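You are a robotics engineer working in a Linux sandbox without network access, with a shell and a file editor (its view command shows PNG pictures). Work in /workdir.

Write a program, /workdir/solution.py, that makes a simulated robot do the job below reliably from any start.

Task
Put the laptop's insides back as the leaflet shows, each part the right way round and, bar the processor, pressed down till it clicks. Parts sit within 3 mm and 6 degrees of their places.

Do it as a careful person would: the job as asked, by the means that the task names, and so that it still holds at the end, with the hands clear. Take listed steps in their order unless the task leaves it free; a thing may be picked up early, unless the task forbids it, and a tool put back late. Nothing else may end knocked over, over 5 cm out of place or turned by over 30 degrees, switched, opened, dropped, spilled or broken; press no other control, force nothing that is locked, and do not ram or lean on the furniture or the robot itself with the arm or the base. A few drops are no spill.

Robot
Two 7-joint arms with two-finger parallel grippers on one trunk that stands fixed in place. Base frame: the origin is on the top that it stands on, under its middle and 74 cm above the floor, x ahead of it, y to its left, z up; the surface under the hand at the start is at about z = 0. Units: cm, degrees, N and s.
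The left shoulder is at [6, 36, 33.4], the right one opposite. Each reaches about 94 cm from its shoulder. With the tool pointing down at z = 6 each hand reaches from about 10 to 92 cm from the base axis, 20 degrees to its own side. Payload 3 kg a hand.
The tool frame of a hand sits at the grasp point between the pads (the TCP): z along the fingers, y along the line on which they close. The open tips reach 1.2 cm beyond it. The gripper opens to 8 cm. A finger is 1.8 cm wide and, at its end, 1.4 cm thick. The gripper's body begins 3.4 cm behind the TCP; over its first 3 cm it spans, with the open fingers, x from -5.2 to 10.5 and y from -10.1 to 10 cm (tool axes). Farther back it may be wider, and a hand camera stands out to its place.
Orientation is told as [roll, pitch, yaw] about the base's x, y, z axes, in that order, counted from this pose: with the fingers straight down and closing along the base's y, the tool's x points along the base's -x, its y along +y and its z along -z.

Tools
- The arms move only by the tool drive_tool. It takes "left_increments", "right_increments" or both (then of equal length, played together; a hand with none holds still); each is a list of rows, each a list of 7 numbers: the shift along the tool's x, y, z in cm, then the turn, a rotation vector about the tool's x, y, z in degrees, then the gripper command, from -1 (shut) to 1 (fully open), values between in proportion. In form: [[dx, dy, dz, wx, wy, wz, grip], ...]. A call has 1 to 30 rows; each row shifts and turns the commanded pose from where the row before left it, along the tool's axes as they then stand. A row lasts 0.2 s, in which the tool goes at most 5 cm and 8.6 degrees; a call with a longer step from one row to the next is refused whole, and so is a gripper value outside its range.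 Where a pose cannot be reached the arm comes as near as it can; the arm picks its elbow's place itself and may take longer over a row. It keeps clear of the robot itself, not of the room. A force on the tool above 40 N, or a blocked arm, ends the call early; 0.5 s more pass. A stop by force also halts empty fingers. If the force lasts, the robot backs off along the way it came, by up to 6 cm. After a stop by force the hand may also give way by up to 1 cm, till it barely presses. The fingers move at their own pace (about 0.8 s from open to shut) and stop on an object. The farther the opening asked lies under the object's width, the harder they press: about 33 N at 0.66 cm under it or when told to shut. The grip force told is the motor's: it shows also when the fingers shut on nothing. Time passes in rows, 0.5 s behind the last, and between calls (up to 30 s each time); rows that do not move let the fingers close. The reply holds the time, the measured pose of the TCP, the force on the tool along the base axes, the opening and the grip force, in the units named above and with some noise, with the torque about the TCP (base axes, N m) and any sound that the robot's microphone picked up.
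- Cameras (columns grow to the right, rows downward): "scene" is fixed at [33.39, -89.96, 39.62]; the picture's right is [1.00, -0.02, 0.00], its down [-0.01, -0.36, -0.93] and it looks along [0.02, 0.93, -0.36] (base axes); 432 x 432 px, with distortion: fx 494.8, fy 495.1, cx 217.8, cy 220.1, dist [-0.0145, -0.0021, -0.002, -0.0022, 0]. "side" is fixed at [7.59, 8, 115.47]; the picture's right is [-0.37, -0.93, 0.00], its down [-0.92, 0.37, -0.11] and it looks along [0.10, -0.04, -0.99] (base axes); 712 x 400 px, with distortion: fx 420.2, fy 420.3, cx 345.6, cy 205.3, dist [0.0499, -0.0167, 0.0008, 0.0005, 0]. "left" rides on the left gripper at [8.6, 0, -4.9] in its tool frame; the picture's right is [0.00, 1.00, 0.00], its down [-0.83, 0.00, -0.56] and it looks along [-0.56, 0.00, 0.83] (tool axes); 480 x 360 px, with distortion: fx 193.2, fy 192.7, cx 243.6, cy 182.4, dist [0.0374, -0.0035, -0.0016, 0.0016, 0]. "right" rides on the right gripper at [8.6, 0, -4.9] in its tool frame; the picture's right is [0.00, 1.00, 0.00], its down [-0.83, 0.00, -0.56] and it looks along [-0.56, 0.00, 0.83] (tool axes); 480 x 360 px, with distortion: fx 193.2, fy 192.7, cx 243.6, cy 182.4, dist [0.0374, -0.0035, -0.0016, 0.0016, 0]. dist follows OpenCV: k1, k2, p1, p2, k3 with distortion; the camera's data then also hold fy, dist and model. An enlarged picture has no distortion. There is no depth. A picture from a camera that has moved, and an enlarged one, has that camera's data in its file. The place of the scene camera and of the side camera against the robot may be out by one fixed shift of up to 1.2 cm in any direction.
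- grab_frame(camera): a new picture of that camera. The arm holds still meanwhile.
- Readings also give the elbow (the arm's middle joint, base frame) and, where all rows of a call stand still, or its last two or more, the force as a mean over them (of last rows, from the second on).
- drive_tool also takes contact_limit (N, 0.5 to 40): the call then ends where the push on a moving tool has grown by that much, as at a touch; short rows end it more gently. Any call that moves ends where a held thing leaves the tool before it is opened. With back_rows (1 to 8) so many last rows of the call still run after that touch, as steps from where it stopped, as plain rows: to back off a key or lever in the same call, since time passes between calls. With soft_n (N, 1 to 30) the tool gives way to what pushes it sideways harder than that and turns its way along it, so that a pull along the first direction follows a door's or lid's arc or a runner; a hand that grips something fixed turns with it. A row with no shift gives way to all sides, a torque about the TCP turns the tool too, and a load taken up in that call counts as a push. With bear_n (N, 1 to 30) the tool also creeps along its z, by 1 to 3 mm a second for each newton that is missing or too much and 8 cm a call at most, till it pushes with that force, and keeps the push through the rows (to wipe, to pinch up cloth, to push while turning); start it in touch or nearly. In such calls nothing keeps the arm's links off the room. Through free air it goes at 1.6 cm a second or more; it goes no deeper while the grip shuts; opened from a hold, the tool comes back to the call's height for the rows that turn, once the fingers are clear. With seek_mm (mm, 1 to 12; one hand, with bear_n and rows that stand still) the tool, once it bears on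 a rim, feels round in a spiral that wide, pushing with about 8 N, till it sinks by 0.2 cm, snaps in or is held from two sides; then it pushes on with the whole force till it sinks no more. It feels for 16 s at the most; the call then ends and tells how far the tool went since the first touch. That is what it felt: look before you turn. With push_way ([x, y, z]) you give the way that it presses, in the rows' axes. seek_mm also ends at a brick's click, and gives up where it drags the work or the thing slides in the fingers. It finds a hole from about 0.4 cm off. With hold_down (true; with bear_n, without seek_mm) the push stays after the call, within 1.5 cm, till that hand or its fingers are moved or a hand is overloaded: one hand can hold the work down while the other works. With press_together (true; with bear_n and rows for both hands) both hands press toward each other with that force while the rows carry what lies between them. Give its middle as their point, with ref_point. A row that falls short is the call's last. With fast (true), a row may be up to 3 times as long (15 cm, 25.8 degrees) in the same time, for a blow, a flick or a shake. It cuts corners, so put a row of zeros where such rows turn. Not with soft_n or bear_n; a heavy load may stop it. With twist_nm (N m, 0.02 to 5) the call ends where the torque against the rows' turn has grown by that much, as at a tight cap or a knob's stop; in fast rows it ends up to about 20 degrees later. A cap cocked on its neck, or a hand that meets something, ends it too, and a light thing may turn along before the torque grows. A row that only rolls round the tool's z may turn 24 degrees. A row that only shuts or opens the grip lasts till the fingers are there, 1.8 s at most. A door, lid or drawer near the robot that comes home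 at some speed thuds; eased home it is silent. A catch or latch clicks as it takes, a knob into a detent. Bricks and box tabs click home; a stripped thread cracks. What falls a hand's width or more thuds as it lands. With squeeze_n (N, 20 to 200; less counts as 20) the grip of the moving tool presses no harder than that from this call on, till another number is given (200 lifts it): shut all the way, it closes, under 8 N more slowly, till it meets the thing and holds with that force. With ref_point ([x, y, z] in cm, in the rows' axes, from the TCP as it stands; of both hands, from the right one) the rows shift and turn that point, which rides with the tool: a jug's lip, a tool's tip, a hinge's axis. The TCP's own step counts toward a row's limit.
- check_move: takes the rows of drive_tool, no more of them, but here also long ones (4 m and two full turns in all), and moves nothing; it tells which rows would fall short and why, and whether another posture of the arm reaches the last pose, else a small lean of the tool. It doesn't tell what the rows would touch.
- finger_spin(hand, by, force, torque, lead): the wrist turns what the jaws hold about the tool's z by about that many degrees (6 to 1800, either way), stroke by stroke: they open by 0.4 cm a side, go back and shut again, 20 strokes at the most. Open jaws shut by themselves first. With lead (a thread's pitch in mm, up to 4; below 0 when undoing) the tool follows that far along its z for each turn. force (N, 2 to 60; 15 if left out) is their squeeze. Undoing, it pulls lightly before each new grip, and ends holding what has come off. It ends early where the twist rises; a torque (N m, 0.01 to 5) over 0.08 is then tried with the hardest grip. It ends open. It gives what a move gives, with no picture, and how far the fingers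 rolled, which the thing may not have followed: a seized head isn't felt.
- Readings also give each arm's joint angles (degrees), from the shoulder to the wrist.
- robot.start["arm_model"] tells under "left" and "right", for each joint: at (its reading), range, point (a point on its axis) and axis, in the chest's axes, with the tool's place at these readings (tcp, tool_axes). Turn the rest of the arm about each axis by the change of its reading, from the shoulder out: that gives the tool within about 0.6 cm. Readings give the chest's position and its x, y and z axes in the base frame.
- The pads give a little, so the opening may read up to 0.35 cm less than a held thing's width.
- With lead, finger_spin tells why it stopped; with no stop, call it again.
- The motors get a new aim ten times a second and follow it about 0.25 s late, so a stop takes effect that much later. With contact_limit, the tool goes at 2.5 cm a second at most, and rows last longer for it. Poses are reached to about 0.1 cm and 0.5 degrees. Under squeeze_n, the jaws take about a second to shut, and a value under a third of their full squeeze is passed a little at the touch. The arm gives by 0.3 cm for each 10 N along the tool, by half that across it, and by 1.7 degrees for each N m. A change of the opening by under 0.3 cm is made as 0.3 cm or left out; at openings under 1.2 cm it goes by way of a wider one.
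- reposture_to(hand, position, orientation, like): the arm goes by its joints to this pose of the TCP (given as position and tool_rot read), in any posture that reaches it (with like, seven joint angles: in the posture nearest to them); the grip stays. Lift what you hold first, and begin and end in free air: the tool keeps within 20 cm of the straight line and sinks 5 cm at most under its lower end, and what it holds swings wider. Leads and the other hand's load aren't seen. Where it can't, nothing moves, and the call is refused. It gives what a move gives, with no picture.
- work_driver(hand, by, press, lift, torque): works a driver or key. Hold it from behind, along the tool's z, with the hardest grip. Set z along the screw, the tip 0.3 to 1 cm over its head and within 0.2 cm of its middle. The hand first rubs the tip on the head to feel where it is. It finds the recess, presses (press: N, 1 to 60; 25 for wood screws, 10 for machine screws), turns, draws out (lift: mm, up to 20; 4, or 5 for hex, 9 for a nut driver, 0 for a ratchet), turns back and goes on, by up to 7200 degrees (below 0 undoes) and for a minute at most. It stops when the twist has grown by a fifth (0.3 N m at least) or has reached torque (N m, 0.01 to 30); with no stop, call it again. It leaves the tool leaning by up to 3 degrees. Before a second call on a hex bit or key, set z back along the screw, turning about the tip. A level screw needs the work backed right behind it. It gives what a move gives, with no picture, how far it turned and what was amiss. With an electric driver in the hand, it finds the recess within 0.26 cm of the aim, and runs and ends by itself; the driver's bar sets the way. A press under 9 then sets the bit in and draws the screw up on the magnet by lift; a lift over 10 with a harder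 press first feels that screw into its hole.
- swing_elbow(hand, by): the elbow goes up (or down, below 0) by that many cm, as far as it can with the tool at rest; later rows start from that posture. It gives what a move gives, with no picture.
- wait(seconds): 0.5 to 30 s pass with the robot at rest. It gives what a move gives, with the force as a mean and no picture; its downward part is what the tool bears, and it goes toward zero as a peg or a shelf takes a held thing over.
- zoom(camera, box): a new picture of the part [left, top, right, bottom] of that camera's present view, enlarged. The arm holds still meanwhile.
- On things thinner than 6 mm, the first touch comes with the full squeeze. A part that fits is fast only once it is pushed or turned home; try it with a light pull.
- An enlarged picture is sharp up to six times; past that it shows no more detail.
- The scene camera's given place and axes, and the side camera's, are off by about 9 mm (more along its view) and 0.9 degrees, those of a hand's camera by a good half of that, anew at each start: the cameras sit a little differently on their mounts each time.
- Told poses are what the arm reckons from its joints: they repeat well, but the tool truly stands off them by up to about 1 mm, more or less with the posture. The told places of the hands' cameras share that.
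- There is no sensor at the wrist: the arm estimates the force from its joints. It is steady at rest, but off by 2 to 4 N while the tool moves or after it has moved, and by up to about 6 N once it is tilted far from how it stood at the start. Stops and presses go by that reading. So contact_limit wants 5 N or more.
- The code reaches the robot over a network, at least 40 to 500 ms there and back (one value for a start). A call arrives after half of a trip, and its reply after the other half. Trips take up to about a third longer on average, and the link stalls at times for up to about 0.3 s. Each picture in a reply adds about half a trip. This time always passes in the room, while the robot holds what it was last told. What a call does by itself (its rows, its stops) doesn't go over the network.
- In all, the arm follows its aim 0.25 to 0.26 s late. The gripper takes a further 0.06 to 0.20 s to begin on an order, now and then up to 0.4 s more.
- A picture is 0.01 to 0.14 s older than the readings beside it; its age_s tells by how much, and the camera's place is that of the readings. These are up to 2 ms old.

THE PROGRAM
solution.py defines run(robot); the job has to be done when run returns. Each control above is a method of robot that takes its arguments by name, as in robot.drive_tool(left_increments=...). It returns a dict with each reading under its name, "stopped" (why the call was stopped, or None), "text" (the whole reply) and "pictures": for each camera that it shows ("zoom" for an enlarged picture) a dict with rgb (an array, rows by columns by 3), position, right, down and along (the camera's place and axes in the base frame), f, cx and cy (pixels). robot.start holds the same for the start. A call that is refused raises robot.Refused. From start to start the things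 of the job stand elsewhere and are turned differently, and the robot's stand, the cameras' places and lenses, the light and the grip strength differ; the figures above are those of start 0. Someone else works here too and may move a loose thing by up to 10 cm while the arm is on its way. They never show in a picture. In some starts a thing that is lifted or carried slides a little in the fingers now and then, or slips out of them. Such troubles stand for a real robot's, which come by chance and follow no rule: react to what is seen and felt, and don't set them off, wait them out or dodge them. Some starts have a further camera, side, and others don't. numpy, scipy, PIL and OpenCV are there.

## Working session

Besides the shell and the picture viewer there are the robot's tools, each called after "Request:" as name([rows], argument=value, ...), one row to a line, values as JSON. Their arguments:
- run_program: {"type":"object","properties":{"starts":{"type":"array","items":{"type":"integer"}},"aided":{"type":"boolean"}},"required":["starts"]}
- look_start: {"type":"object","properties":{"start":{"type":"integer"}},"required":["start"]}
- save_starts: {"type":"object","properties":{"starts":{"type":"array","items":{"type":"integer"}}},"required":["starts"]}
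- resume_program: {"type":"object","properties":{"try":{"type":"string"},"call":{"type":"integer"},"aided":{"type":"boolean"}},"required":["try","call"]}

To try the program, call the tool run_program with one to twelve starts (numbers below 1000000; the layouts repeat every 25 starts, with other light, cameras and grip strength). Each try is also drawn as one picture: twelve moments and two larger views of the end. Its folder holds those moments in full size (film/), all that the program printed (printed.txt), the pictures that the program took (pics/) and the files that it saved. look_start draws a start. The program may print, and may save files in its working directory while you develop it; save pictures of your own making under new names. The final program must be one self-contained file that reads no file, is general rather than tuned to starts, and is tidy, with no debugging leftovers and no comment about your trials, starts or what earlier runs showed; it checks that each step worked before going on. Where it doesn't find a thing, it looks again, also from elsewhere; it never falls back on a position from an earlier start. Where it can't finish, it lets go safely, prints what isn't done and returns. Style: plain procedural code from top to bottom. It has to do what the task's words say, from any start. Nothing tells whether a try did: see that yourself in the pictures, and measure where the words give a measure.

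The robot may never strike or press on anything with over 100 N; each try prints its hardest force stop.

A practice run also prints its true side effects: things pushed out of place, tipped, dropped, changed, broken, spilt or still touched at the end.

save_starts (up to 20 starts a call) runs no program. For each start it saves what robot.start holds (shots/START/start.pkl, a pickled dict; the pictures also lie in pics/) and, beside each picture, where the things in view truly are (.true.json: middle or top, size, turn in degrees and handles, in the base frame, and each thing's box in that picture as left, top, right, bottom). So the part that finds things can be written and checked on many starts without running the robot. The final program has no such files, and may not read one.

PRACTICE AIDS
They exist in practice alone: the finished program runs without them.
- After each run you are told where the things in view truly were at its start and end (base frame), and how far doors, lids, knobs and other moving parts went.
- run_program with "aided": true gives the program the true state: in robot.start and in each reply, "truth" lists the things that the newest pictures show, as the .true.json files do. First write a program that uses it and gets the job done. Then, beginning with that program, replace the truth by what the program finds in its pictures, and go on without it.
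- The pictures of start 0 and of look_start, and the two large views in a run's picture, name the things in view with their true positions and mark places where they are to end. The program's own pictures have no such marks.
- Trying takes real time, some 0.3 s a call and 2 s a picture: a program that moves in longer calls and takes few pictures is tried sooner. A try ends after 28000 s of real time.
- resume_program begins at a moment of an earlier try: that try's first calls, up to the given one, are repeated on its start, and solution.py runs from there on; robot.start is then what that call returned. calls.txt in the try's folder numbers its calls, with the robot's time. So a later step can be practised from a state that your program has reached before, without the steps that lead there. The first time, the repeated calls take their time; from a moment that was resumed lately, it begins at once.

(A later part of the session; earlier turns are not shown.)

Request:
run_program(starts=[301,303,305,310,315,319,320,402,417,423], aided=true)

```text
start 301: the program ran to its end; ended at 1742 s after 1147 calls; force stops 0; side effects: none; picture: runs/036_start301/film.png
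truly, at the start (base frame, cm): processor middle [37.9, -2.5, 1.1], turned 0.0 degrees; main board middle [33.4, 46.8, 1.0], turned -178.0 degrees; cooling fan middle [19.5, 30.6, 0.7], turned -35.0 degrees; hard drive middle [34.5, 31.7, 0.6], turned -69.0 degrees; flat battery middle [53.6, -29.0, 1.0], turned 21.0 degrees; speaker middle [38.9, -22.5, 1.4], turned -90.0 degrees; speaker middle [40.9, -29.3, 0.8], turned -90.0 degrees; lid hinge middle [23.0, -17.3, 1.2], turned 7.0 degrees; lid hinge middle [19.5, -44.6, 0.6], turned -171.0 degrees; power jack middle [46.7, 17.4, 0.9], turned 85.0 degrees; port board middle [31.4, -36.5, 1.3], turned -90.0 degrees; memory stick middle [24.6, -25.0, 1.0], turned -90.0 degrees; memory stick middle [24.6, -36.0, 1.0], turned -88.0 degrees; radio card middle [37.7, -33.6, 1.0], turned -104.0 degrees; coin cell middle [35.4, -40.5, 0.4], turned -88.0 degrees; heat sink middle [15.0, 7.4, 0.9], turned -133.0 degrees
truly, at the end (base frame, cm): processor middle [37.9, -2.5, 1.1], turned 0.0 degrees; main board middle [41.2, -2.5, 2.4], turned -90.0 degrees; cooling fan middle [38.4, 11.2, 1.9], turned -90.0 degrees; hard drive middle [34.5, 31.7, 0.6], turned -69.0 degrees; flat battery middle [53.6, -29.0, 1.0], turned 21.0 degrees; speaker middle [38.9, -22.5, 1.4], turned -90.0 degrees; speaker middle [40.9, -29.3, 0.8], turned -90.0 degrees; lid hinge middle [45.8, 11.6, 2.0], turned 90.0 degrees; lid hinge middle [45.8, -14.2, 2.0], turned -90.0 degrees; power jack middle [46.0, 38.4, 1.0], turned -139.0 degrees; port board middle [37.2, -15.0, 1.9], turned -90.0 degrees; memory stick middle [44.1, -7.1, 2.3], turned -90.0 degrees; memory stick middle [38.5, -7.1, 2.3], turned -90.0 degrees; radio card middle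 [37.6, 3.5, 2.3], turned -90.0 degrees; coin cell middle [37.5, -1.3, 2.3], turned -99.0 degrees; heat sink middle [42.7, 6.5, 2.5], turned -90.0 degrees
CRASH

start 303: the program ran to its end; ended at 2530 s after 1455 calls; force stops 2, the hardest at 40 N; side effects: none; picture: runs/036_start303/film.png
truly, at the start (base frame, cm): processor middle [41.5, -10.5, 1.1], turned 5.0 degrees; main board middle [50.6, 16.9, 1.7], turned 14.0 degrees; cooling fan middle [17.0, -20.4, 0.6], turned 120.0 degrees; hard drive middle [20.4, -6.9, 0.9], turned -59.0 degrees; flat battery middle [51.0, -51.1, 1.0], turned -88.0 degrees; speaker middle [38.9, -37.5, 1.4], turned -90.0 degrees; speaker middle [39.7, -42.6, 1.4], turned -86.0 degrees; lid hinge middle [43.8, -49.8, 1.2], turned 166.0 degrees; lid hinge middle [17.6, -50.1, 0.6], turned -137.0 degrees; power jack middle [17.1, 16.2, 0.6], turned -128.0 degrees; port board middle [30.6, -51.5, 1.3], turned -89.0 degrees; memory stick middle [24.6, -40.0, 1.0], turned -90.0 degrees; memory stick middle [24.6, -50.2, 1.0], turned -90.0 degrees; radio card middle [38.1, -49.0, 1.0], turned -106.0 degrees; coin cell middle [31.6, -56.1, 0.9], turned -84.0 degrees; heat sink middle [16.2, 5.9, 0.9], turned -54.0 degrees
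truly, at the end (base frame, cm): processor middle [42.7, -12.7, 2.3], turned -90.0 degrees; main board middle [41.2, -17.5, 2.4], turned -90.0 degrees; cooling fan middle [38.4, -3.8, 1.9], turned -90.0 degrees; hard drive middle [30.1, -7.9, 1.8], turned -90.0 degrees; flat battery middle [30.1, -20.5, 1.8], turned -90.0 degrees; speaker middle [29.6, -1.7, 1.9], turned -90.0 degrees; speaker middle [29.6, -30.3, 1.9], turned -90.0 degrees; lid hinge middle [45.8, -3.4, 2.0], turned 90.0 degrees; lid hinge middle [45.8, -29.2, 2.0], turned -89.0 degrees; power jack middle [42.0, -30.6, 2.0], turned -90.0 degrees; port board middle [37.2, -30.0, 1.9], turned -90.0 degrees; memory stick middle [38.5, -22.1, 2.3], turned -90.0 degrees; memory stick middle [44.1, -22.1, 2.3], turned -90.0 degrees; radio card middle [37.7, -11.5, 2.3], turned -90.0 degrees; coin cell middle [37.6, -16.3, 2.3], turned 11.0 degrees; heat sink middle [42.8, -8.5, 2.5], turned -90.0 degrees
All parts are in place.

start 305: the program ran to its end; ended at 1610 s after 1024 calls; force stops 0; side effects: none; picture: runs/036_start305/film.png
truly, at the start (base frame, cm): processor middle [34.4, -19.4, 1.1], turned 171.0 degrees; main board middle [45.9, 23.5, 1.7], turned -90.0 degrees; cooling fan middle [38.2, 36.9, 0.7], turned 86.0 degrees; hard drive middle [27.9, 36.4, 0.6], turned 63.0 degrees; flat battery middle [53.6, -40.2, 0.9], turned 98.0 degrees; speaker middle [40.5, -29.2, 0.8], turned -91.0 degrees; speaker middle [38.9, -32.7, 1.4], turned -90.0 degrees; lid hinge middle [35.0, -51.6, 0.6], turned -10.0 degrees; lid hinge middle [7.7, -23.7, 0.6], turned 24.0 degrees; power jack middle [54.8, 22.2, 0.6], turned -36.0 degrees; port board middle [37.8,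 -39.1, 1.3], turned -106.0 degrees; memory stick middle [24.6, -30.0, 1.0], turned -90.0 degrees; memory stick middle [24.6, -40.2, 1.0], turned -90.0 degrees; radio card middle [31.3, -35.1, 1.0], turned -98.0 degrees; coin cell middle [41.3, -47.2, 0.4], turned -83.0 degrees; heat sink middle [20.0, 5.2, 1.4], turned -73.0 degrees
truly, at the end (base frame, cm): processor middle [34.4, -19.4, 1.1], turned 171.0 degrees; main board middle [41.2, -7.5, 2.4], turned -90.0 degrees; cooling fan middle [38.4, 6.2, 1.9], turned -90.0 degrees; hard drive middle [30.1, 2.1, 1.8], turned -90.0 degrees; flat battery middle [30.1, -10.5, 1.8], turned -90.0 degrees; speaker middle [29.6, 8.3, 1.9], turned -90.0 degrees; speaker middle [29.6, -20.3, 1.9], turned -90.0 degrees; lid hinge middle [45.8, 6.6, 2.0], turned -90.0 degrees; lid hinge middle [45.8, -19.2, 2.0], turned 90.0 degrees; power jack middle [42.0, -20.6, 2.0], turned -90.0 degrees; port board middle [37.2, -20.0, 1.9], turned -90.0 degrees; memory stick middle [38.4, -12.1, 2.3], turned -90.0 degrees; memory stick middle [44.0, -12.1, 2.3], turned -90.0 degrees; radio card middle [37.7, -1.5, 2.3], turned -90.0 degrees; coin cell middle [37.6, -6.3, 2.3], turned 174.0 degrees; heat sink middle [42.8, 1.4, 2.5], turned -91.0 degrees
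All parts are in place.

start 310: the program ran to its end; ended at 1169 s after 876 calls; force stops 0; side effects: none; picture: runs/036_start310/film.png
truly, at the start (base frame, cm): processor middle [18.0, -5.2, 0.2], turned 147.0 degrees; main board middle [47.9, 42.7, 1.5], turned 10.0 degrees; cooling fan middle [15.6, 19.6, 0.6], turned 45.0 degrees; hard drive middle [30.8, 35.1, 1.0], turned 103.0 degrees; flat battery middle [52.6, -29.2, 1.0], turned -74.0 degrees; speaker middle [39.3, -19.1, 1.1], turned -84.0 degrees; speaker middle [40.3, -22.7, 1.4], turned -91.0 degrees; lid hinge middle [3.0, -12.5, 0.6], turned 122.0 degrees; lid hinge middle [28.8, -14.7, 1.2], turned 81.0 degrees; power jack middle [31.3, 22.3, 0.9], turned 82.0 degrees; port board middle [31.4, -31.5, 1.3], turned -90.0 degrees; memory stick middle [24.6, -20.0, 1.0], turned -90.0 degrees; memory stick middle [24.6, -30.2, 1.0], turned -90.0 degrees; radio card middle [31.4, -23.9, 1.0], turned -92.0 degrees; coin cell middle [39.5, -36.0, 0.4], turned -105.0 degrees; heat sink middle [18.0, 6.7, 1.2], turned 8.0 degrees
truly, at the end (base frame, cm): processor middle [42.7, 7.3, 2.3], turned -90.0 degrees; main board middle [41.2, 2.5, 2.4], turned -90.0 degrees; cooling fan middle [38.4, 16.2, 1.9], turned -90.0 degrees; hard drive middle [30.1, 12.1, 1.8], turned -90.0 degrees; flat battery middle [30.1, -0.5, 1.8], turned -90.0 degrees; speaker middle [29.6, 18.3, 1.9], turned -90.0 degrees; speaker middle [29.6, -10.3, 1.9], turned -90.0 degrees; lid hinge middle [45.8, -9.2, 2.0], turned -90.0 degrees; lid hinge middle [45.8, 16.6, 2.0], turned 90.0 degrees; power jack middle [42.0, -10.6, 2.0], turned -90.0 degrees; port board middle [37.2, -10.0, 1.9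], turned -90.0 degrees; memory stick middle [44.0, -2.1, 2.3], turned -90.0 degrees; memory stick middle [38.4, -2.1, 2.3], turned -90.0 degrees; radio card middle [37.7, 8.5, 2.3], turned -90.0 degrees; coin cell middle [37.6, 3.7, 2.3], turned -115.0 degrees; heat sink middle [42.8, 11.4, 2.5], turned -91.0 degrees
All parts are in place.

start 315: the program ran to its end; ended at 1057 s after 811 calls; force stops 0; side effects: none; picture: runs/036_start315/film.png
truly, at the start (base frame, cm): processor middle [34.5, -4.7, 1.1], turned -131.0 degrees; main board middle [45.5, 40.5, 1.7], turned -56.0 degrees; cooling fan middle [22.4, 28.0, 1.2], turned -71.0 degrees; hard drive middle [20.2, 13.2, 0.4], turned -98.0 degrees; flat battery middle [53.0, -32.3, 0.9], turned -149.0 degrees; speaker middle [38.9, -17.5, 1.4], turned -90.0 degrees; speaker middle [40.2, -20.9, 0.8], turned -92.0 degrees; lid hinge middle [50.9, -22.1, 0.8], turned -87.0 degrees; lid hinge middle [9.3, -20.6, 0.6], turned 16.0 degrees; power jack middle [30.8, 39.8, 0.8], turned -77.0 degrees; port board middle [38.1, -28.0, 1.2], turned -116.0 degrees; memory stick middle [24.6, -20.0, 1.0], turned -90.0 degrees; memory stick middle [24.6, -30.2, 1.0], turned -90.0 degrees; radio card middle [31.4, -25.0, 1.0], turned -90.0 degrees; coin cell middle [32.8, -35.6, 0.4], turned -82.0 degrees; heat sink middle [24.0, 40.7, 1.3], turned -67.0 degrees
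truly, at the end (base frame, cm): processor middle [34.5, -4.7, 1.1], turned -131.0 degrees; main board middle [41.2, 2.5, 2.4], turned -90.0 degrees; cooling fan middle [38.4, 16.2, 1.9], turned -90.0 degrees; hard drive middle [30.1, 12.1, 1.8], turned -90.0 degrees; flat battery middle [30.1, -0.5, 1.8], turned -90.0 degrees; speaker middle [29.6, 18.3, 1.9], turned -90.0 degrees; speaker middle [29.6, -10.3, 1.9], turned -90.0 degrees; lid hinge middle [45.8, 16.6, 2.0], turned -90.0 degrees; lid hinge middle [45.8, -9.2, 2.0], turned -90.0 degrees; power jack middle [42.0, -10.6, 2.0], turned -90.0 degrees; port board middle [37.2, -10.0, 1.9], turned -90.0 degrees; memory stick middle [38.5, -2.1, 2.3], turned -90.0 degrees; memory stick middle [44.1, -2.1, 2.3], turned -90.0 degrees; radio card middle [37.6, 8.5, 2.3], turned -90.0 degrees; coin cell middle [37.5, 3.7, 2.3], turned 177.0 degrees; heat sink middle [42.8, 11.5, 2.5], turned -90.0 degrees
All parts are in place.

start 319: the program ran to its end; ended at 1652 s after 1039 calls; force stops 2, the hardest at 40 N; side effects: none; picture: runs/036_start319/film.png
truly, at the start (base frame, cm): processor middle [40.3, -0.9, 1.1], turned 61.0 degrees; main board middle [21.9, 22.7, 2.0], turned -107.0 degrees; cooling fan middle [19.5, 4.7, 0.6], turned -34.0 degrees; hard drive middle [44.3, 27.0, 1.2], turned -23.0 degrees; flat battery middle [12.5, -13.1, 0.5], turned 110.0 degrees; speaker middle [38.9, -17.5, 1.4], turned -90.0 degrees; speaker middle [38.4, -20.9, 1.0], turned -96.0 degrees; lid hinge middle [36.1, -43.3, 0.6], turned 116.0 degrees; lid hinge middle [45.7, -33.1, 0.8], turned 47.0 degrees; power jack middle [20.9, 49.3, 0.6], turned -10.0 degrees; port board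 middle [38.7, -27.0, 1.0], turned -72.0 degrees; memory stick middle [24.6, -20.0, 1.0], turned -90.0 degrees; memory stick middle [24.6, -30.2, 1.0], turned -90.0 degrees; radio card middle [31.4, -25.0, 1.0], turned -90.0 degrees; coin cell middle [35.2, -36.5, 0.4], turned -103.0 degrees; heat sink middle [35.1, 31.6, 1.4], turned -90.0 degrees
truly, at the end (base frame, cm): processor middle [40.3, -0.9, 1.1], turned 61.0 degrees; main board middle [41.2, 2.5, 2.4], turned -90.0 degrees; cooling fan middle [38.4, 16.2, 1.9], turned -90.0 degrees; hard drive middle [30.1, 12.1, 1.8], turned -90.0 degrees; flat battery middle [30.1, -0.5, 1.8], turned -90.0 degrees; speaker middle [29.6, -10.3, 1.9], turned -90.0 degrees; speaker middle [29.6, 18.3, 1.9], turned -90.0 degrees; lid hinge middle [45.8, -9.2, 2.0], turned -90.0 degrees; lid hinge middle [45.8, 16.6, 2.0], turned 90.0 degrees; power jack middle [42.0, -10.6, 2.0], turned -90.0 degrees; port board middle [37.2, -10.0, 1.9], turned -90.0 degrees; memory stick middle [38.5, -2.1, 2.3], turned -90.0 degrees; memory stick middle [44.1, -2.1, 2.3], turned -90.0 degrees; radio card middle [37.6, 8.5, 2.3], turned -91.0 degrees; coin cell middle [37.5, 3.7, 2.3], turned -112.0 degrees; heat sink middle [42.8, 11.5, 2.5], turned -90.0 degrees
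All parts are in place.

start 320: the program ran to its end; ended at 852 s after 722 calls; force stops 0; side effects: none; picture: runs/036_start320/film.png
truly, at the start (base frame, cm): processor middle [34.1, -17.0, 1.1], turned -78.0 degrees; main board middle [45.9, 13.5, 1.7], turned -90.0 degrees; cooling fan middle [34.3, 32.8, 0.6], turned -64.0 degrees; hard drive middle [22.4, 27.8, 0.6], turned -10.0 degrees; flat battery middle [56.1, -46.5, 0.6], turned -58.0 degrees; speaker middle [37.8, -37.6, 1.4], turned -90.0 degrees; speaker middle [40.8, -41.1, 0.8], turned -89.0 degrees; lid hinge middle [11.2, -54.9, 0.6], turned 11.0 degrees; lid hinge middle [27.8, -46.4, 0.8], turned 55.0 degrees; power jack middle [50.0, -2.6, 0.6], turned 32.0 degrees; port board middle [31.4, -51.5, 1.3], turned -90.0 degrees; memory stick middle [24.6, -40.0, 1.0], turned -90.0 degrees; memory stick middle [24.6, -50.2, 1.0], turned -90.0 degrees; radio card middle [33.1, -44.9, 0.8], turned -85.0 degrees; coin cell middle [42.9, -55.3, 0.4], turned -114.0 degrees; heat sink middle [21.7, -3.0, 1.5], turned 26.0 degrees
truly, at the end (base frame, cm): processor middle [34.1, -17.0, 1.1], turned -78.0 degrees; main board middle [41.2, -17.5, 2.4], turned -90.0 degrees; cooling fan middle [38.4, -3.8, 1.9], turned -90.0 degrees; hard drive middle [30.1, -7.9, 1.8], turned -90.0 degrees; flat battery middle [30.1, -20.5, 1.8], turned -90.0 degrees; speaker middle [29.6, -1.7, 1.9], turned -90.0 degrees; speaker middle [29.6, -30.3, 1.9], turned -89.0 degrees; lid hinge middle [45.8, -29.2, 2.0], turned 90.0 degrees; lid hinge middle [45.8, -3.4, 2.0], turned 90.0 degrees; power jack middle [42.0, -30.6, 2.0], turned -90.0 degrees; port board middle [37.2,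 -30.0, 1.9], turned -90.0 degrees; memory stick middle [44.1, -22.1, 2.3], turned -90.0 degrees; memory stick middle [38.5, -22.1, 2.3], turned -90.0 degrees; radio card middle [37.6, -11.5, 2.3], turned -90.0 degrees; coin cell middle [37.6, -16.3, 2.3], turned 57.0 degrees; heat sink middle [42.8, -8.5, 2.5], turned -90.0 degrees
All parts are in place.

start 402: the program ran to its end; ended at 1592 s after 1136 calls; force stops 3, the hardest at 40 N; side effects: none; picture: runs/036_start402/film.png
truly, at the start (base frame, cm): processor middle [42.4, -31.4, 1.0], turned 97.0 degrees; main board middle [46.9, 18.1, 1.7], turned 108.0 degrees; cooling fan middle [17.5, -25.0, 0.6], turned -175.0 degrees; hard drive middle [12.7, -6.2, 0.4], turned -62.0 degrees; flat battery middle [50.2, -40.8, 1.2], turned 92.0 degrees; speaker middle [38.9, -37.5, 1.4], turned -90.0 degrees; speaker middle [40.7, -46.5, 0.8], turned -100.0 degrees; lid hinge middle [14.8, -57.2, 0.6], turned -54.0 degrees; lid hinge middle [25.3, -56.8, 0.8], turned -152.0 degrees; power jack middle [19.4, -0.9, 0.6], turned -92.0 degrees; port board middle [40.3, -54.6, 1.3], turned -105.0 degrees; memory stick middle [24.6, -40.0, 1.0], turned -90.0 degrees; memory stick middle [24.6, -50.2, 1.0], turned -90.0 degrees; radio card middle [31.5, -43.6, 0.9], turned -95.0 degrees; coin cell middle [33.1, -55.2, 0.4], turned -83.0 degrees; heat sink middle [19.0, 28.7, 0.9], turned 11.0 degrees
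truly, at the end (base frame, cm): processor middle [42.8, -12.7, 2.3], turned -90.0 degrees; main board middle [41.2, -17.5, 2.4], turned -90.0 degrees; cooling fan middle [38.4, -3.8, 1.9], turned -90.0 degrees; hard drive middle [30.1, -7.9, 1.8], turned -90.0 degrees; flat battery middle [30.1, -20.5, 1.8], turned -90.0 degrees; speaker middle [29.6, -30.3, 1.9], turned 90.0 degrees; speaker middle [29.6, -1.7, 1.9], turned -90.0 degrees; lid hinge middle [45.8, -29.2, 2.0], turned 90.0 degrees; lid hinge middle [45.8, -3.4, 2.0], turned -90.0 degrees; power jack middle [42.0, -30.6, 2.0], turned -91.0 degrees; port board middle [37.2, -30.0, 1.9], turned -90.0 degrees; memory stick middle [44.0, -22.1, 2.3], turned -90.0 degrees; memory stick middle [38.4, -22.1, 2.3], turned -90.0 degrees; radio card middle [37.7, -11.5, 2.3], turned -90.0 degrees; coin cell middle [37.6, -16.3, 2.3], turned -64.0 degrees; heat sink middle [42.8, -8.5, 2.5], turned -91.0 degrees
All parts are in place.

start 417: the program ran to its end; ended at 1278 s after 940 calls; force stops 2, the hardest at 40 N; side effects: none; picture: runs/036_start417/film.png
truly, at the start (base frame, cm): processor middle [24.7, -25.2, 1.1], turned -156.0 degrees; main board middle [48.0, 26.7, 1.3], turned -170.0 degrees; cooling fan middle [12.7, -17.2, 0.6], turned -72.0 degrees; hard drive middle [16.6, 5.0, 0.4], turned 114.0 degrees; flat battery middle [40.3, -59.9, 0.9], turned -98.0 degrees; speaker middle [40.3, -39.1, 1.0], turned -84.0 degrees; speaker middle [40.6, -44.3, 0.8], turned -91.0 degrees; lid hinge middle [49.6, -54.6, 0.8], turned 88.0 degrees; lid hinge middle [49.5, -32.5, 0.6], turned -106.0 degrees; power jack middle [57.6, 9.4, 0.6], turned 75.0 degrees;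 port board middle [37.8, -49.0, 1.3], turned -84.0 degrees; memory stick middle [24.6, -40.0, 1.0], turned -90.0 degrees; memory stick middle [24.6, -50.2, 1.0], turned -90.0 degrees; radio card middle [31.4, -45.0, 1.0], turned -90.0 degrees; coin cell middle [27.9, -56.7, 0.4], turned -105.0 degrees; heat sink middle [22.5, 21.5, 1.1], turned -164.0 degrees
truly, at the end (base frame, cm): processor middle [42.7, -12.7, 2.3], turned -90.0 degrees; main board middle [41.2, -17.5, 2.4], turned -90.0 degrees; cooling fan middle [38.4, -3.8, 1.9], turned -90.0 degrees; hard drive middle [30.1, -7.9, 1.8], turned -90.0 degrees; flat battery middle [30.1, -20.5, 1.8], turned -90.0 degrees; speaker middle [29.6, -1.7, 1.9], turned -90.0 degrees; speaker middle [29.6, -30.3, 1.9], turned -90.0 degrees; lid hinge middle [45.8, -3.4, 2.0], turned -90.0 degrees; lid hinge middle [45.8, -29.2, 2.0], turned -90.0 degrees; power jack middle [42.0, -30.6, 2.0], turned -91.0 degrees; port board middle [37.2, -30.0, 1.9], turned -90.0 degrees; memory stick middle [44.1, -22.1, 2.3], turned -90.0 degrees; memory stick middle [38.5, -22.1, 2.3], turned -90.0 degrees; radio card middle [37.6, -11.5, 2.3], turned -90.0 degrees; coin cell middle [37.6, -16.3, 2.3], turned -26.0 degrees; heat sink middle [42.8, -8.5, 2.5], turned -91.0 degrees
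All parts are in place.

start 423: the program ran to its end; ended at 1379 s after 1029 calls; force stops 2, the hardest at 40 N; side effects: none; picture: runs/036_start423/film.png
truly, at the start (base frame, cm): processor middle [50.0, -42.2, 0.9], turned -73.0 degrees; main board middle [53.3, 16.0, 1.5], turned -126.0 degrees; cooling fan middle [10.4, -9.9, 0.6], turned 26.0 degrees; hard drive middle [12.2, -22.3, 0.4], turned 79.0 degrees; flat battery middle [14.3, -60.1, 0.5], turned -1.0 degrees; speaker middle [38.9, -37.5, 1.4], turned -90.0 degrees; speaker middle [38.1, -41.2, 1.0], turned -90.0 degrees; lid hinge middle [50.8, -55.6, 0.8], turned 119.0 degrees; lid hinge middle [12.6, -47.9, 0.6], turned -52.0 degrees; power jack middle [51.8, -11.7, 0.6], turned 42.0 degrees; port board middle [33.3, -51.6, 1.3], turned -96.0 degrees; memory stick middle [24.6, -40.0, 1.0], turned -90.0 degrees; memory stick middle [24.6, -50.2, 1.0], turned -90.0 degrees; radio card middle [31.4, -45.0, 1.0], turned -90.0 degrees; coin cell middle [37.1, -57.5, 0.4], turned -81.0 degrees; heat sink middle [23.2, 33.7, 0.9], turned -42.0 degrees
truly, at the end (base frame, cm): processor middle [42.8, -12.7, 2.3], turned -90.0 degrees; main board middle [41.2, -17.5, 2.4], turned -90.0 degrees; cooling fan middle [38.4, -3.8, 1.9], turned -90.0 degrees; hard drive middle [30.1, -7.9, 1.8], turned -90.0 degrees; flat battery middle [30.1, -20.5, 1.8], turned -90.0 degrees; speaker middle [29.6, -30.3, 1.9], turned -90.0 degrees; speaker middle [29.6, -1.7, 1.9], turned -90.0 degrees; lid hinge middle [45.8, -29.2, 2.0], turned 91.0 degrees; lid hinge middle [45.8, -3.4, 2.0], turned 90.0 degrees; power jack middle [42.0, -30.6, 2.0], turned -90.0 degrees;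 port board middle [37.2, -30.0, 1.9], turned -90.0 degrees; memory stick middle [44.0, -22.1, 2.3], turned -90.0 degrees; memory stick middle [38.4, -22.1, 2.3], turned -90.0 degrees; radio card middle [37.7, -11.5, 2.3], turned -89.0 degrees; coin cell middle [37.6, -16.3, 2.3], turned 60.0 degrees; heat sink middle [42.7, -8.5, 2.4], turned -90.0 degrees
All parts are in place.
```

```bash
cd /workdir; ls runs | tail -20; wc -l src/*.py
```

```text
035_start301
035_start303
035_start305
035_start308
035_start309
035_start310
035_start315
035_start319
035_start320
035_start322
036_start301
036_start303
036_start305
036_start310
036_start315
036_start319
036_start320
036_start402
036_start417
036_start423
   147 src/a_geom.py
    82 src/b_models.py
   259 src/c_fit.py
   149 src/d_arm.py
   248 src/e_room.py
   142 src/f_find.py
    72 src/g_parts.py
   223 src/h_grasp.py
   207 src/i_handle.py
   186 src/j_survey.py
   238 src/j_wedge.py
   134 src/k_job.py
    59 src/x_aided.py
    11 src/x_base.py
    28 src/x_body.py
    25 src/x_close.py
    62 src/x_collect.py
   108 src/x_log.py
     9 src/x_skip.py
    21 src/x_test.py
    53 src/x_wedge.py
  2463 total
```

```bash
cd /workdir; tail -n 120 runs/036_start301/log.txt | cut -c1-260
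```

```text
  plan [712 992s] power jack right ASIDE [ 46.01 -41.03   1.43] yaw 90 tilt 180 w 1.60 [0. 0. 0.] pitch 0 depth 1.10 drop 0.00 spread 0.9 cost 1.6
   hold [721 1019s] w 1.51 [-0.01  0.01  0.01] [-0.08  0.85  0.09] 0.58
   hold [724 1020s] w 1.51 [-0.01  0.    0.  ] [-0.09  0.26  0.08] 0.55
   release [728 1025s] [-0.02  0.08  0.01 -0.31  0.18  0.17] [-0.5, 0.0, -0.1]
   recognise [736 1033s] 2 views cpu 2 [ 45.94 -40.96   1.35] yaw -73 tilt 179
  examine [742 1041s] power jack right True [ 45.94 -40.98   0.81] yaw 132 tilt 180 ev 0.26 
  plan [742 1041s] power jack right ASIDE [ 46.   -41.03   1.43] yaw 0 tilt 180 w 1.60 [0. 0. 0.] pitch 24 depth 1.10 drop 0.00 spread 0.9 cost 2.8
   hold [751 1067s] w 1.51 [-0.01  0.01  0.02] [-0.07  0.68  0.05] 0.66
   hold [754 1070s] w 1.51 [-0.01 -0.01  0.  ] [-0.04  0.23  0.04] 0.69
   release [758 1075s] [ 0.01  0.   -0.05 -0.   -0.02 -0.22] [-1.5, 0.5, 0.4]
   recognise [766 1081s] 2 views cpu 1 [ 45.67 -41.4    0.73] yaw 48 tilt 84
  examine [772 1089s] power jack right True [ 46.03 -41.04   0.81] yaw -160 tilt 180 ev 0.47 
  plan [772 1089s] power jack right ASIDE [ 46.01 -41.03   1.43] yaw 90 tilt 180 w 1.40 [0. 0. 0.] pitch 0 depth 1.10 drop 0.00 spread 0.9 cost 2.2
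   hold [782 1119s] w 1.30 [0.02 0.   0.04] [ 0.02 -0.03 -0.02] 0.63
   hold [785 1122s] w 1.30 [-0.03 -0.   -0.03] [ 0.    0.11 -0.  ] 0.70
   release [789 1127s] [ 0.05  0.04 -0.01  0.12 -0.19  0.  ] [-1.9, 0.1, 0.5]
   recognise [797 1137s] 2 views cpu 2 [ 46.05 -41.05   1.35] yaw -105 tilt 179
  examine [803 1145s] power jack right True [ 46.04 -41.07   0.81] yaw 124 tilt 180 ev 0.40 
  plan [803 1145s] power jack right ASIDE [ 46.   -41.03   1.43] yaw 0 tilt 180 w 1.40 [0. 0. 0.] pitch 24 depth 1.10 drop 0.00 spread 0.9 cost 3.5
   hold [812 1171s] w 1.30 [-0.   -0.05 -0.  ] [ 0.07 -0.32 -0.08] 0.53
   hold [815 1173s] w 1.30 [0.   0.02 0.03] [-0.04  0.52  0.05] 0.72
   release [819 1178s] [-0.02 -0.07 -0.03  0.26 -0.03  0.3 ] [0.2, 0.2, -0.9]
   recognise [827 1185s] 2 views cpu 2 [ 45.96 -41.04   1.28] yaw 171 tilt 180
  examine [833 1193s] power jack right True [ 46.   -41.06   0.81] yaw -121 tilt 180 ev 0.54 
  plan [833 1193s] power jack right ASIDE [ 46.01 -41.03   1.43] yaw 90 tilt 180 w 1.40 [0. 0. 0.] pitch 0 depth 1.10 drop 0.00 spread 0.9 cost 2.8
   hold [842 1220s] w 1.30 [-0.03 -0.01  0.  ] [-0.03  0.69 -0.04] 0.75
   hold [845 1223s] w 1.30 [0.01 0.   0.04] [ 0.01 -0.05 -0.01] 0.77
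   release [849 1228s] [-0.05 -0.06 -0.03  0.12 -0.08 -0.2 ] [-0.5, 0.0, -1.2]
  examine [863 1240s] power jack right True [ 45.94 -41.12   0.81] yaw 35 tilt 180 ev 0.42 
  plan [863 1240s] power jack right ASIDE [ 44.   -41.04   1.43] yaw 0 tilt 180 w 1.40 [0. 0. 0.] pitch -24 depth 1.10 drop 0.00 spread 0.9 cost 4.1
   hold [873 1272s] w 1.33 [0.01 0.02 0.01] [-0.02  0.14  0.09] 0.54
   hold [876 1275s] w 1.33 [0.01 0.01 0.01] [-0.01 -0.15 -0.01] 0.64
   release [880 1281s] [-0.01 -0.04 -0.03  0.01 -0.04 -0.16] [-1.4, -0.9, 1.0]
   recognise [888 1289s] 2 views cpu 1 [ 44.05 -41.54   0.69] yaw 91 tilt 91
  examine [894 1297s] power jack right True [ 44.   -41.12   0.81] yaw -169 tilt 180 ev 0.40 
  plan [894 1297s] power jack right ASIDE [ 46.   -41.03   1.43] yaw 0 tilt 180 w 1.40 [0. 0. 0.] pitch 24 depth 1.10 drop 0.00 spread 0.9 cost 4.3
   hold [903 1319s] w 1.30 [-0.01 -0.01 -0.  ] [ 0.01 -0.35 -0.  ] 0.51
   hold [906 1324s] w 1.30 [0.06 0.03 0.1 ] [-0.07  0.41  0.07] 0.68
   release [910 1330s] [-0.03  0.02 -0.09 -0.09  0.26 -0.21] [-2.5, 0.5, 0.0]
   recognise [918 1337s] 2 views cpu 2 [ 46.   -41.01   1.25] yaw -108 tilt 180
  examine [924 1345s] power jack right True [ 46.02 -41.03   0.81] yaw 57 tilt 180 ev 0.50 
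  plan [924 1345s] power jack right ASIDE [ 46.01 -41.03   1.43] yaw 90 tilt 180 w 1.40 [0. 0. 0.] pitch 0 depth 1.10 drop 0.00 spread 0.9 cost 4.2
   hold [933 1367s] w 1.30 [-0.01 -0.    0.01] [-0.02  0.54  0.01] 0.64
   hold [937 1378s] w 1.30 [ 0.01 -0.    0.01] [-0.02 -0.46  0.01] 0.66
   release [941 1383s] [-0.01 -0.   -0.04  0.05 -0.09  0.03] [-1.1, -0.8, 2.0]
   recognise [949 1393s] 2 views cpu 1 [ 45.98 -41.08   1.37] yaw -152 tilt 179
  examine [955 1400s] power jack right True [ 45.98 -41.1    0.81] yaw 44 tilt 180 ev 0.45 
  plan [955 1400s] power jack right ASIDE [ 44.01 -41.03   1.43] yaw -90 tilt 180 w 1.60 [0. 0. 0.] pitch -24 depth 1.10 drop 0.00 spread 0.9 cost 5.0
   hold [964 1428s] w 1.51 [-0.01  0.01  0.01] [-0.03  0.32  0.04] 0.61
   hold [967 1429s] w 1.51 [-0.01  0.02 -0.01] [-0.05  0.05  0.11] 0.66
   release [971 1434s] [-0.06 -0.01  0.03 -0.17  0.12  0.26] [-1.9, -0.5, 0.0]
  examine [985 1448s] power jack right True [ 43.96 -41.09   0.81] yaw -61 tilt 180 ev 0.43 
  plan [985 1448s] power jack right ASIDE [ 46.01 -41.03   1.43] yaw 90 tilt 180 w 1.60 [0. 0. 0.] pitch 0 depth 1.10 drop 0.00 spread 0.9 cost 5.4
   hold [994 1473s] w 1.51 [-0.    0.    0.02] [-0.09  0.63  0.07] 0.58
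   hold [997 1474s] w 1.51 [-0.04 -0.   -0.05] [-0.11  0.61  0.08] 0.64
   release [1001 1479s] [-0.    0.02  0.04  0.25  0.22 -0.3 ] [-0.9, -0.5, 2.6]
   recognise [1009 1487s] 2 views cpu 2 [ 45.94 -41.05   1.33] yaw -164 tilt 179
  examine [1015 1495s] power jack right True [ 45.94 -41.06   0.81] yaw 42 tilt 180 ev 0.41 
  plan [1015 1495s] power jack right ASIDE [ 46.   -41.03   1.43] yaw 0 tilt 180 w 1.40 [0. 0. 0.] pitch -12 depth 1.10 drop 0.00 spread 0.9 cost 6.2
   hold [1024 1521s] w 1.30 [ 0.03 -0.01  0.06] [-0.02  0.29 -0.04] 0.77
   hold [1027 1525s] w 1.30 [-0.01  0.03 -0.01] [-0.04  0.12  0.13] 0.72
   release [1031 1530s] [-0.02  0.01 -0.05  0.19  0.18  0.3 ] [-2.6, -1.2, -0.3]
   recognise [1039 1541s] 2 views cpu 1 [ 45.95 -40.55   0.98] yaw -86 tilt 86
  examine [1045 1549s] power jack right True [ 45.96 -41.11   0.81] yaw -80 tilt 180 ev 0.41 
  plan [1045 1549s] power jack right ASIDE [ 45.99 -41.03   1.43] yaw -90 tilt 180 w 1.60 [0. 0. 0.] pitch 12 depth 1.10 drop 0.00 spread 0.9 cost 6.5
   hold [1055 1581s] w 1.51 [ 0.   -0.    0.03] [-0.05  0.13  0.04] 0.70
   hold [1059 1590s] w 1.51 [-0.01 -0.   -0.  ] [-0.09  0.56  0.07] 0.63
   release [1063 1595s] [-0.02  0.04 -0.01 -0.1  -0.13 -0.02] [-1.8, -0.2, -1.1]
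   recognise [1071 1603s] 2 views cpu 1 [ 45.99 -41.43   1.15] yaw 83 tilt 91
  examine [1077 1610s] power jack right True [ 45.93 -40.99   0.81] yaw -66 tilt 180 ev 0.39 
  plan [1077 1610s] power jack left ASIDE [20.   -3.03  1.23] yaw 0 tilt 180 w 1.60 [ 0.  -0.5  0. ] pitch 45 depth 1.10 drop 0.00 spread 0.9 cost 6.8
   hold [1088 1639s] w 1.48 [ 0.02 -0.01  0.03] [-0.04  0.03  0.04] 0.65
   hold [1091 1644s] w 1.48 [0.03 0.01 0.03] [-0.05  0.07  0.04] 0.61
   release [1095 1648s] [ 0.06  0.01  0.21  0.15 -0.16 -0.24] [0.0, 0.2, 3.6]
   recognise [1103 1655s] 2 views cpu 1 [20.06 -3.01  1.07] yaw -96 tilt 179
  examine [1109 1660s] power jack left True [20.05 -2.99  0.61] yaw -109 tilt 180 ev 0.45 
  plan [1109 1660s] power jack left ASIDE [46.   39.57  0.98] yaw -90 tilt 78 w 1.40 [-0.5  0.   0. ] pitch -24 depth 1.10 drop 3.10 spread 0.9 cost 20.3
   hold [1118 1684s] w 1.30 [-0.02 -0.   -0.04] [ 0.02 -0.   -0.02] 0.66
   hold [1123 1699s] w 1.30 [-0.03 -0.   -0.04] [-0.01 -0.33  0.  ] 0.46
   release [1127 1704s] [-0.   -0.    3.06  0.23  0.1  -0.29] [-1.2, -1.3, 2.3]
   recognise [1135 1714s] 2 views cpu 2 [45.58 37.98  0.94] yaw -140 tilt 89
  examine [1141 1722s] power jack left True [46.03 38.36  1.  ] yaw -141 tilt 90 ev 0.37 
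  plan [1141 1722s] power jack left ASIDE [20.23 -3.26  0.44] yaw -45 tilt 33 w 1.40 [0.8 0.  0.6] pitch -12 depth 1.10 drop 0.00 spread 0.9 cost 2.8
Traceback (most recent call last):
  File "solution.py", line 2184, in _
    try: f(robot)
         ~^^^^^^^
  File "solution.py", line 2096, in run
    install(part)
    ~~~~~~~^^^^^^
  File "solution.py", line 2124, in <lambda>
    globals()[name]=lambda *a,**k: g(f,*a,**k)
                                   ~^^^^^^^^^^
  File "solution.py", line 2158, in _
    def _(f,p): log(p.name.upper(),at()); LIMIT[0]=min(3200,ROBOT.now['time_s']+1000); f(p)
                                                                                       ~^^^
  File "solution.py", line 2060, in install
    if work_on(part):
       ~~~~~~~^^^^^^
  File "solution.py", line 2040, in work_on
    if not (set_aside(in_the_way(part)) or move(part, True) or set_aside(neighbours(part)) or slide(part)):
                                           ~~~~^^^^^^^^^^^^
  File "solution.py", line 2001, in move
    pick_up(part, plan)
    ~~~~~~~^^^^^^^^^^^^
  File "solution.py", line 1425, in pick_up
    set_fingers(hand, grip.width - 0.38 if shallow else 0)
    ~~~~~~~~~~~^^^^^^^^^^^^^^^^^^^^^^^^^^^^^^^^^^^^^^^^^^^
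  File "solution.py", line 632, in set_fingers
    call("drive_tool", **{hand + "_increments": [[0, 0, 0, 0, 0, 0, ROBOT.opening[hand] / 4 - 1]]}, **options)
    ~~~~^^^^^^^^^^^^^^^^^^^^^^^^^^^^^^^^^^^^^^^^^^^^^^^^^^^^^^^^^^^^^^^^^^^^^^^^^^^^^^^^^^^^^^^^^^^^^^^^^^^^^^
  File "solution.py", line 2124, in <lambda>
    globals()[name]=lambda *a,**k: g(f,*a,**k)
                                   ~^^^^^^^^^^
  File "solution.py", line 2128, in _
    if ROBOT.now['time_s']>LIMIT[0]: raise RuntimeError('dev time limit')
                                     ^^^^^^^^^^^^^^^^^^^^^^^^^^^^^^^^^^^^
RuntimeError: dev time limit

end [1147 1742s] cpu 332
```

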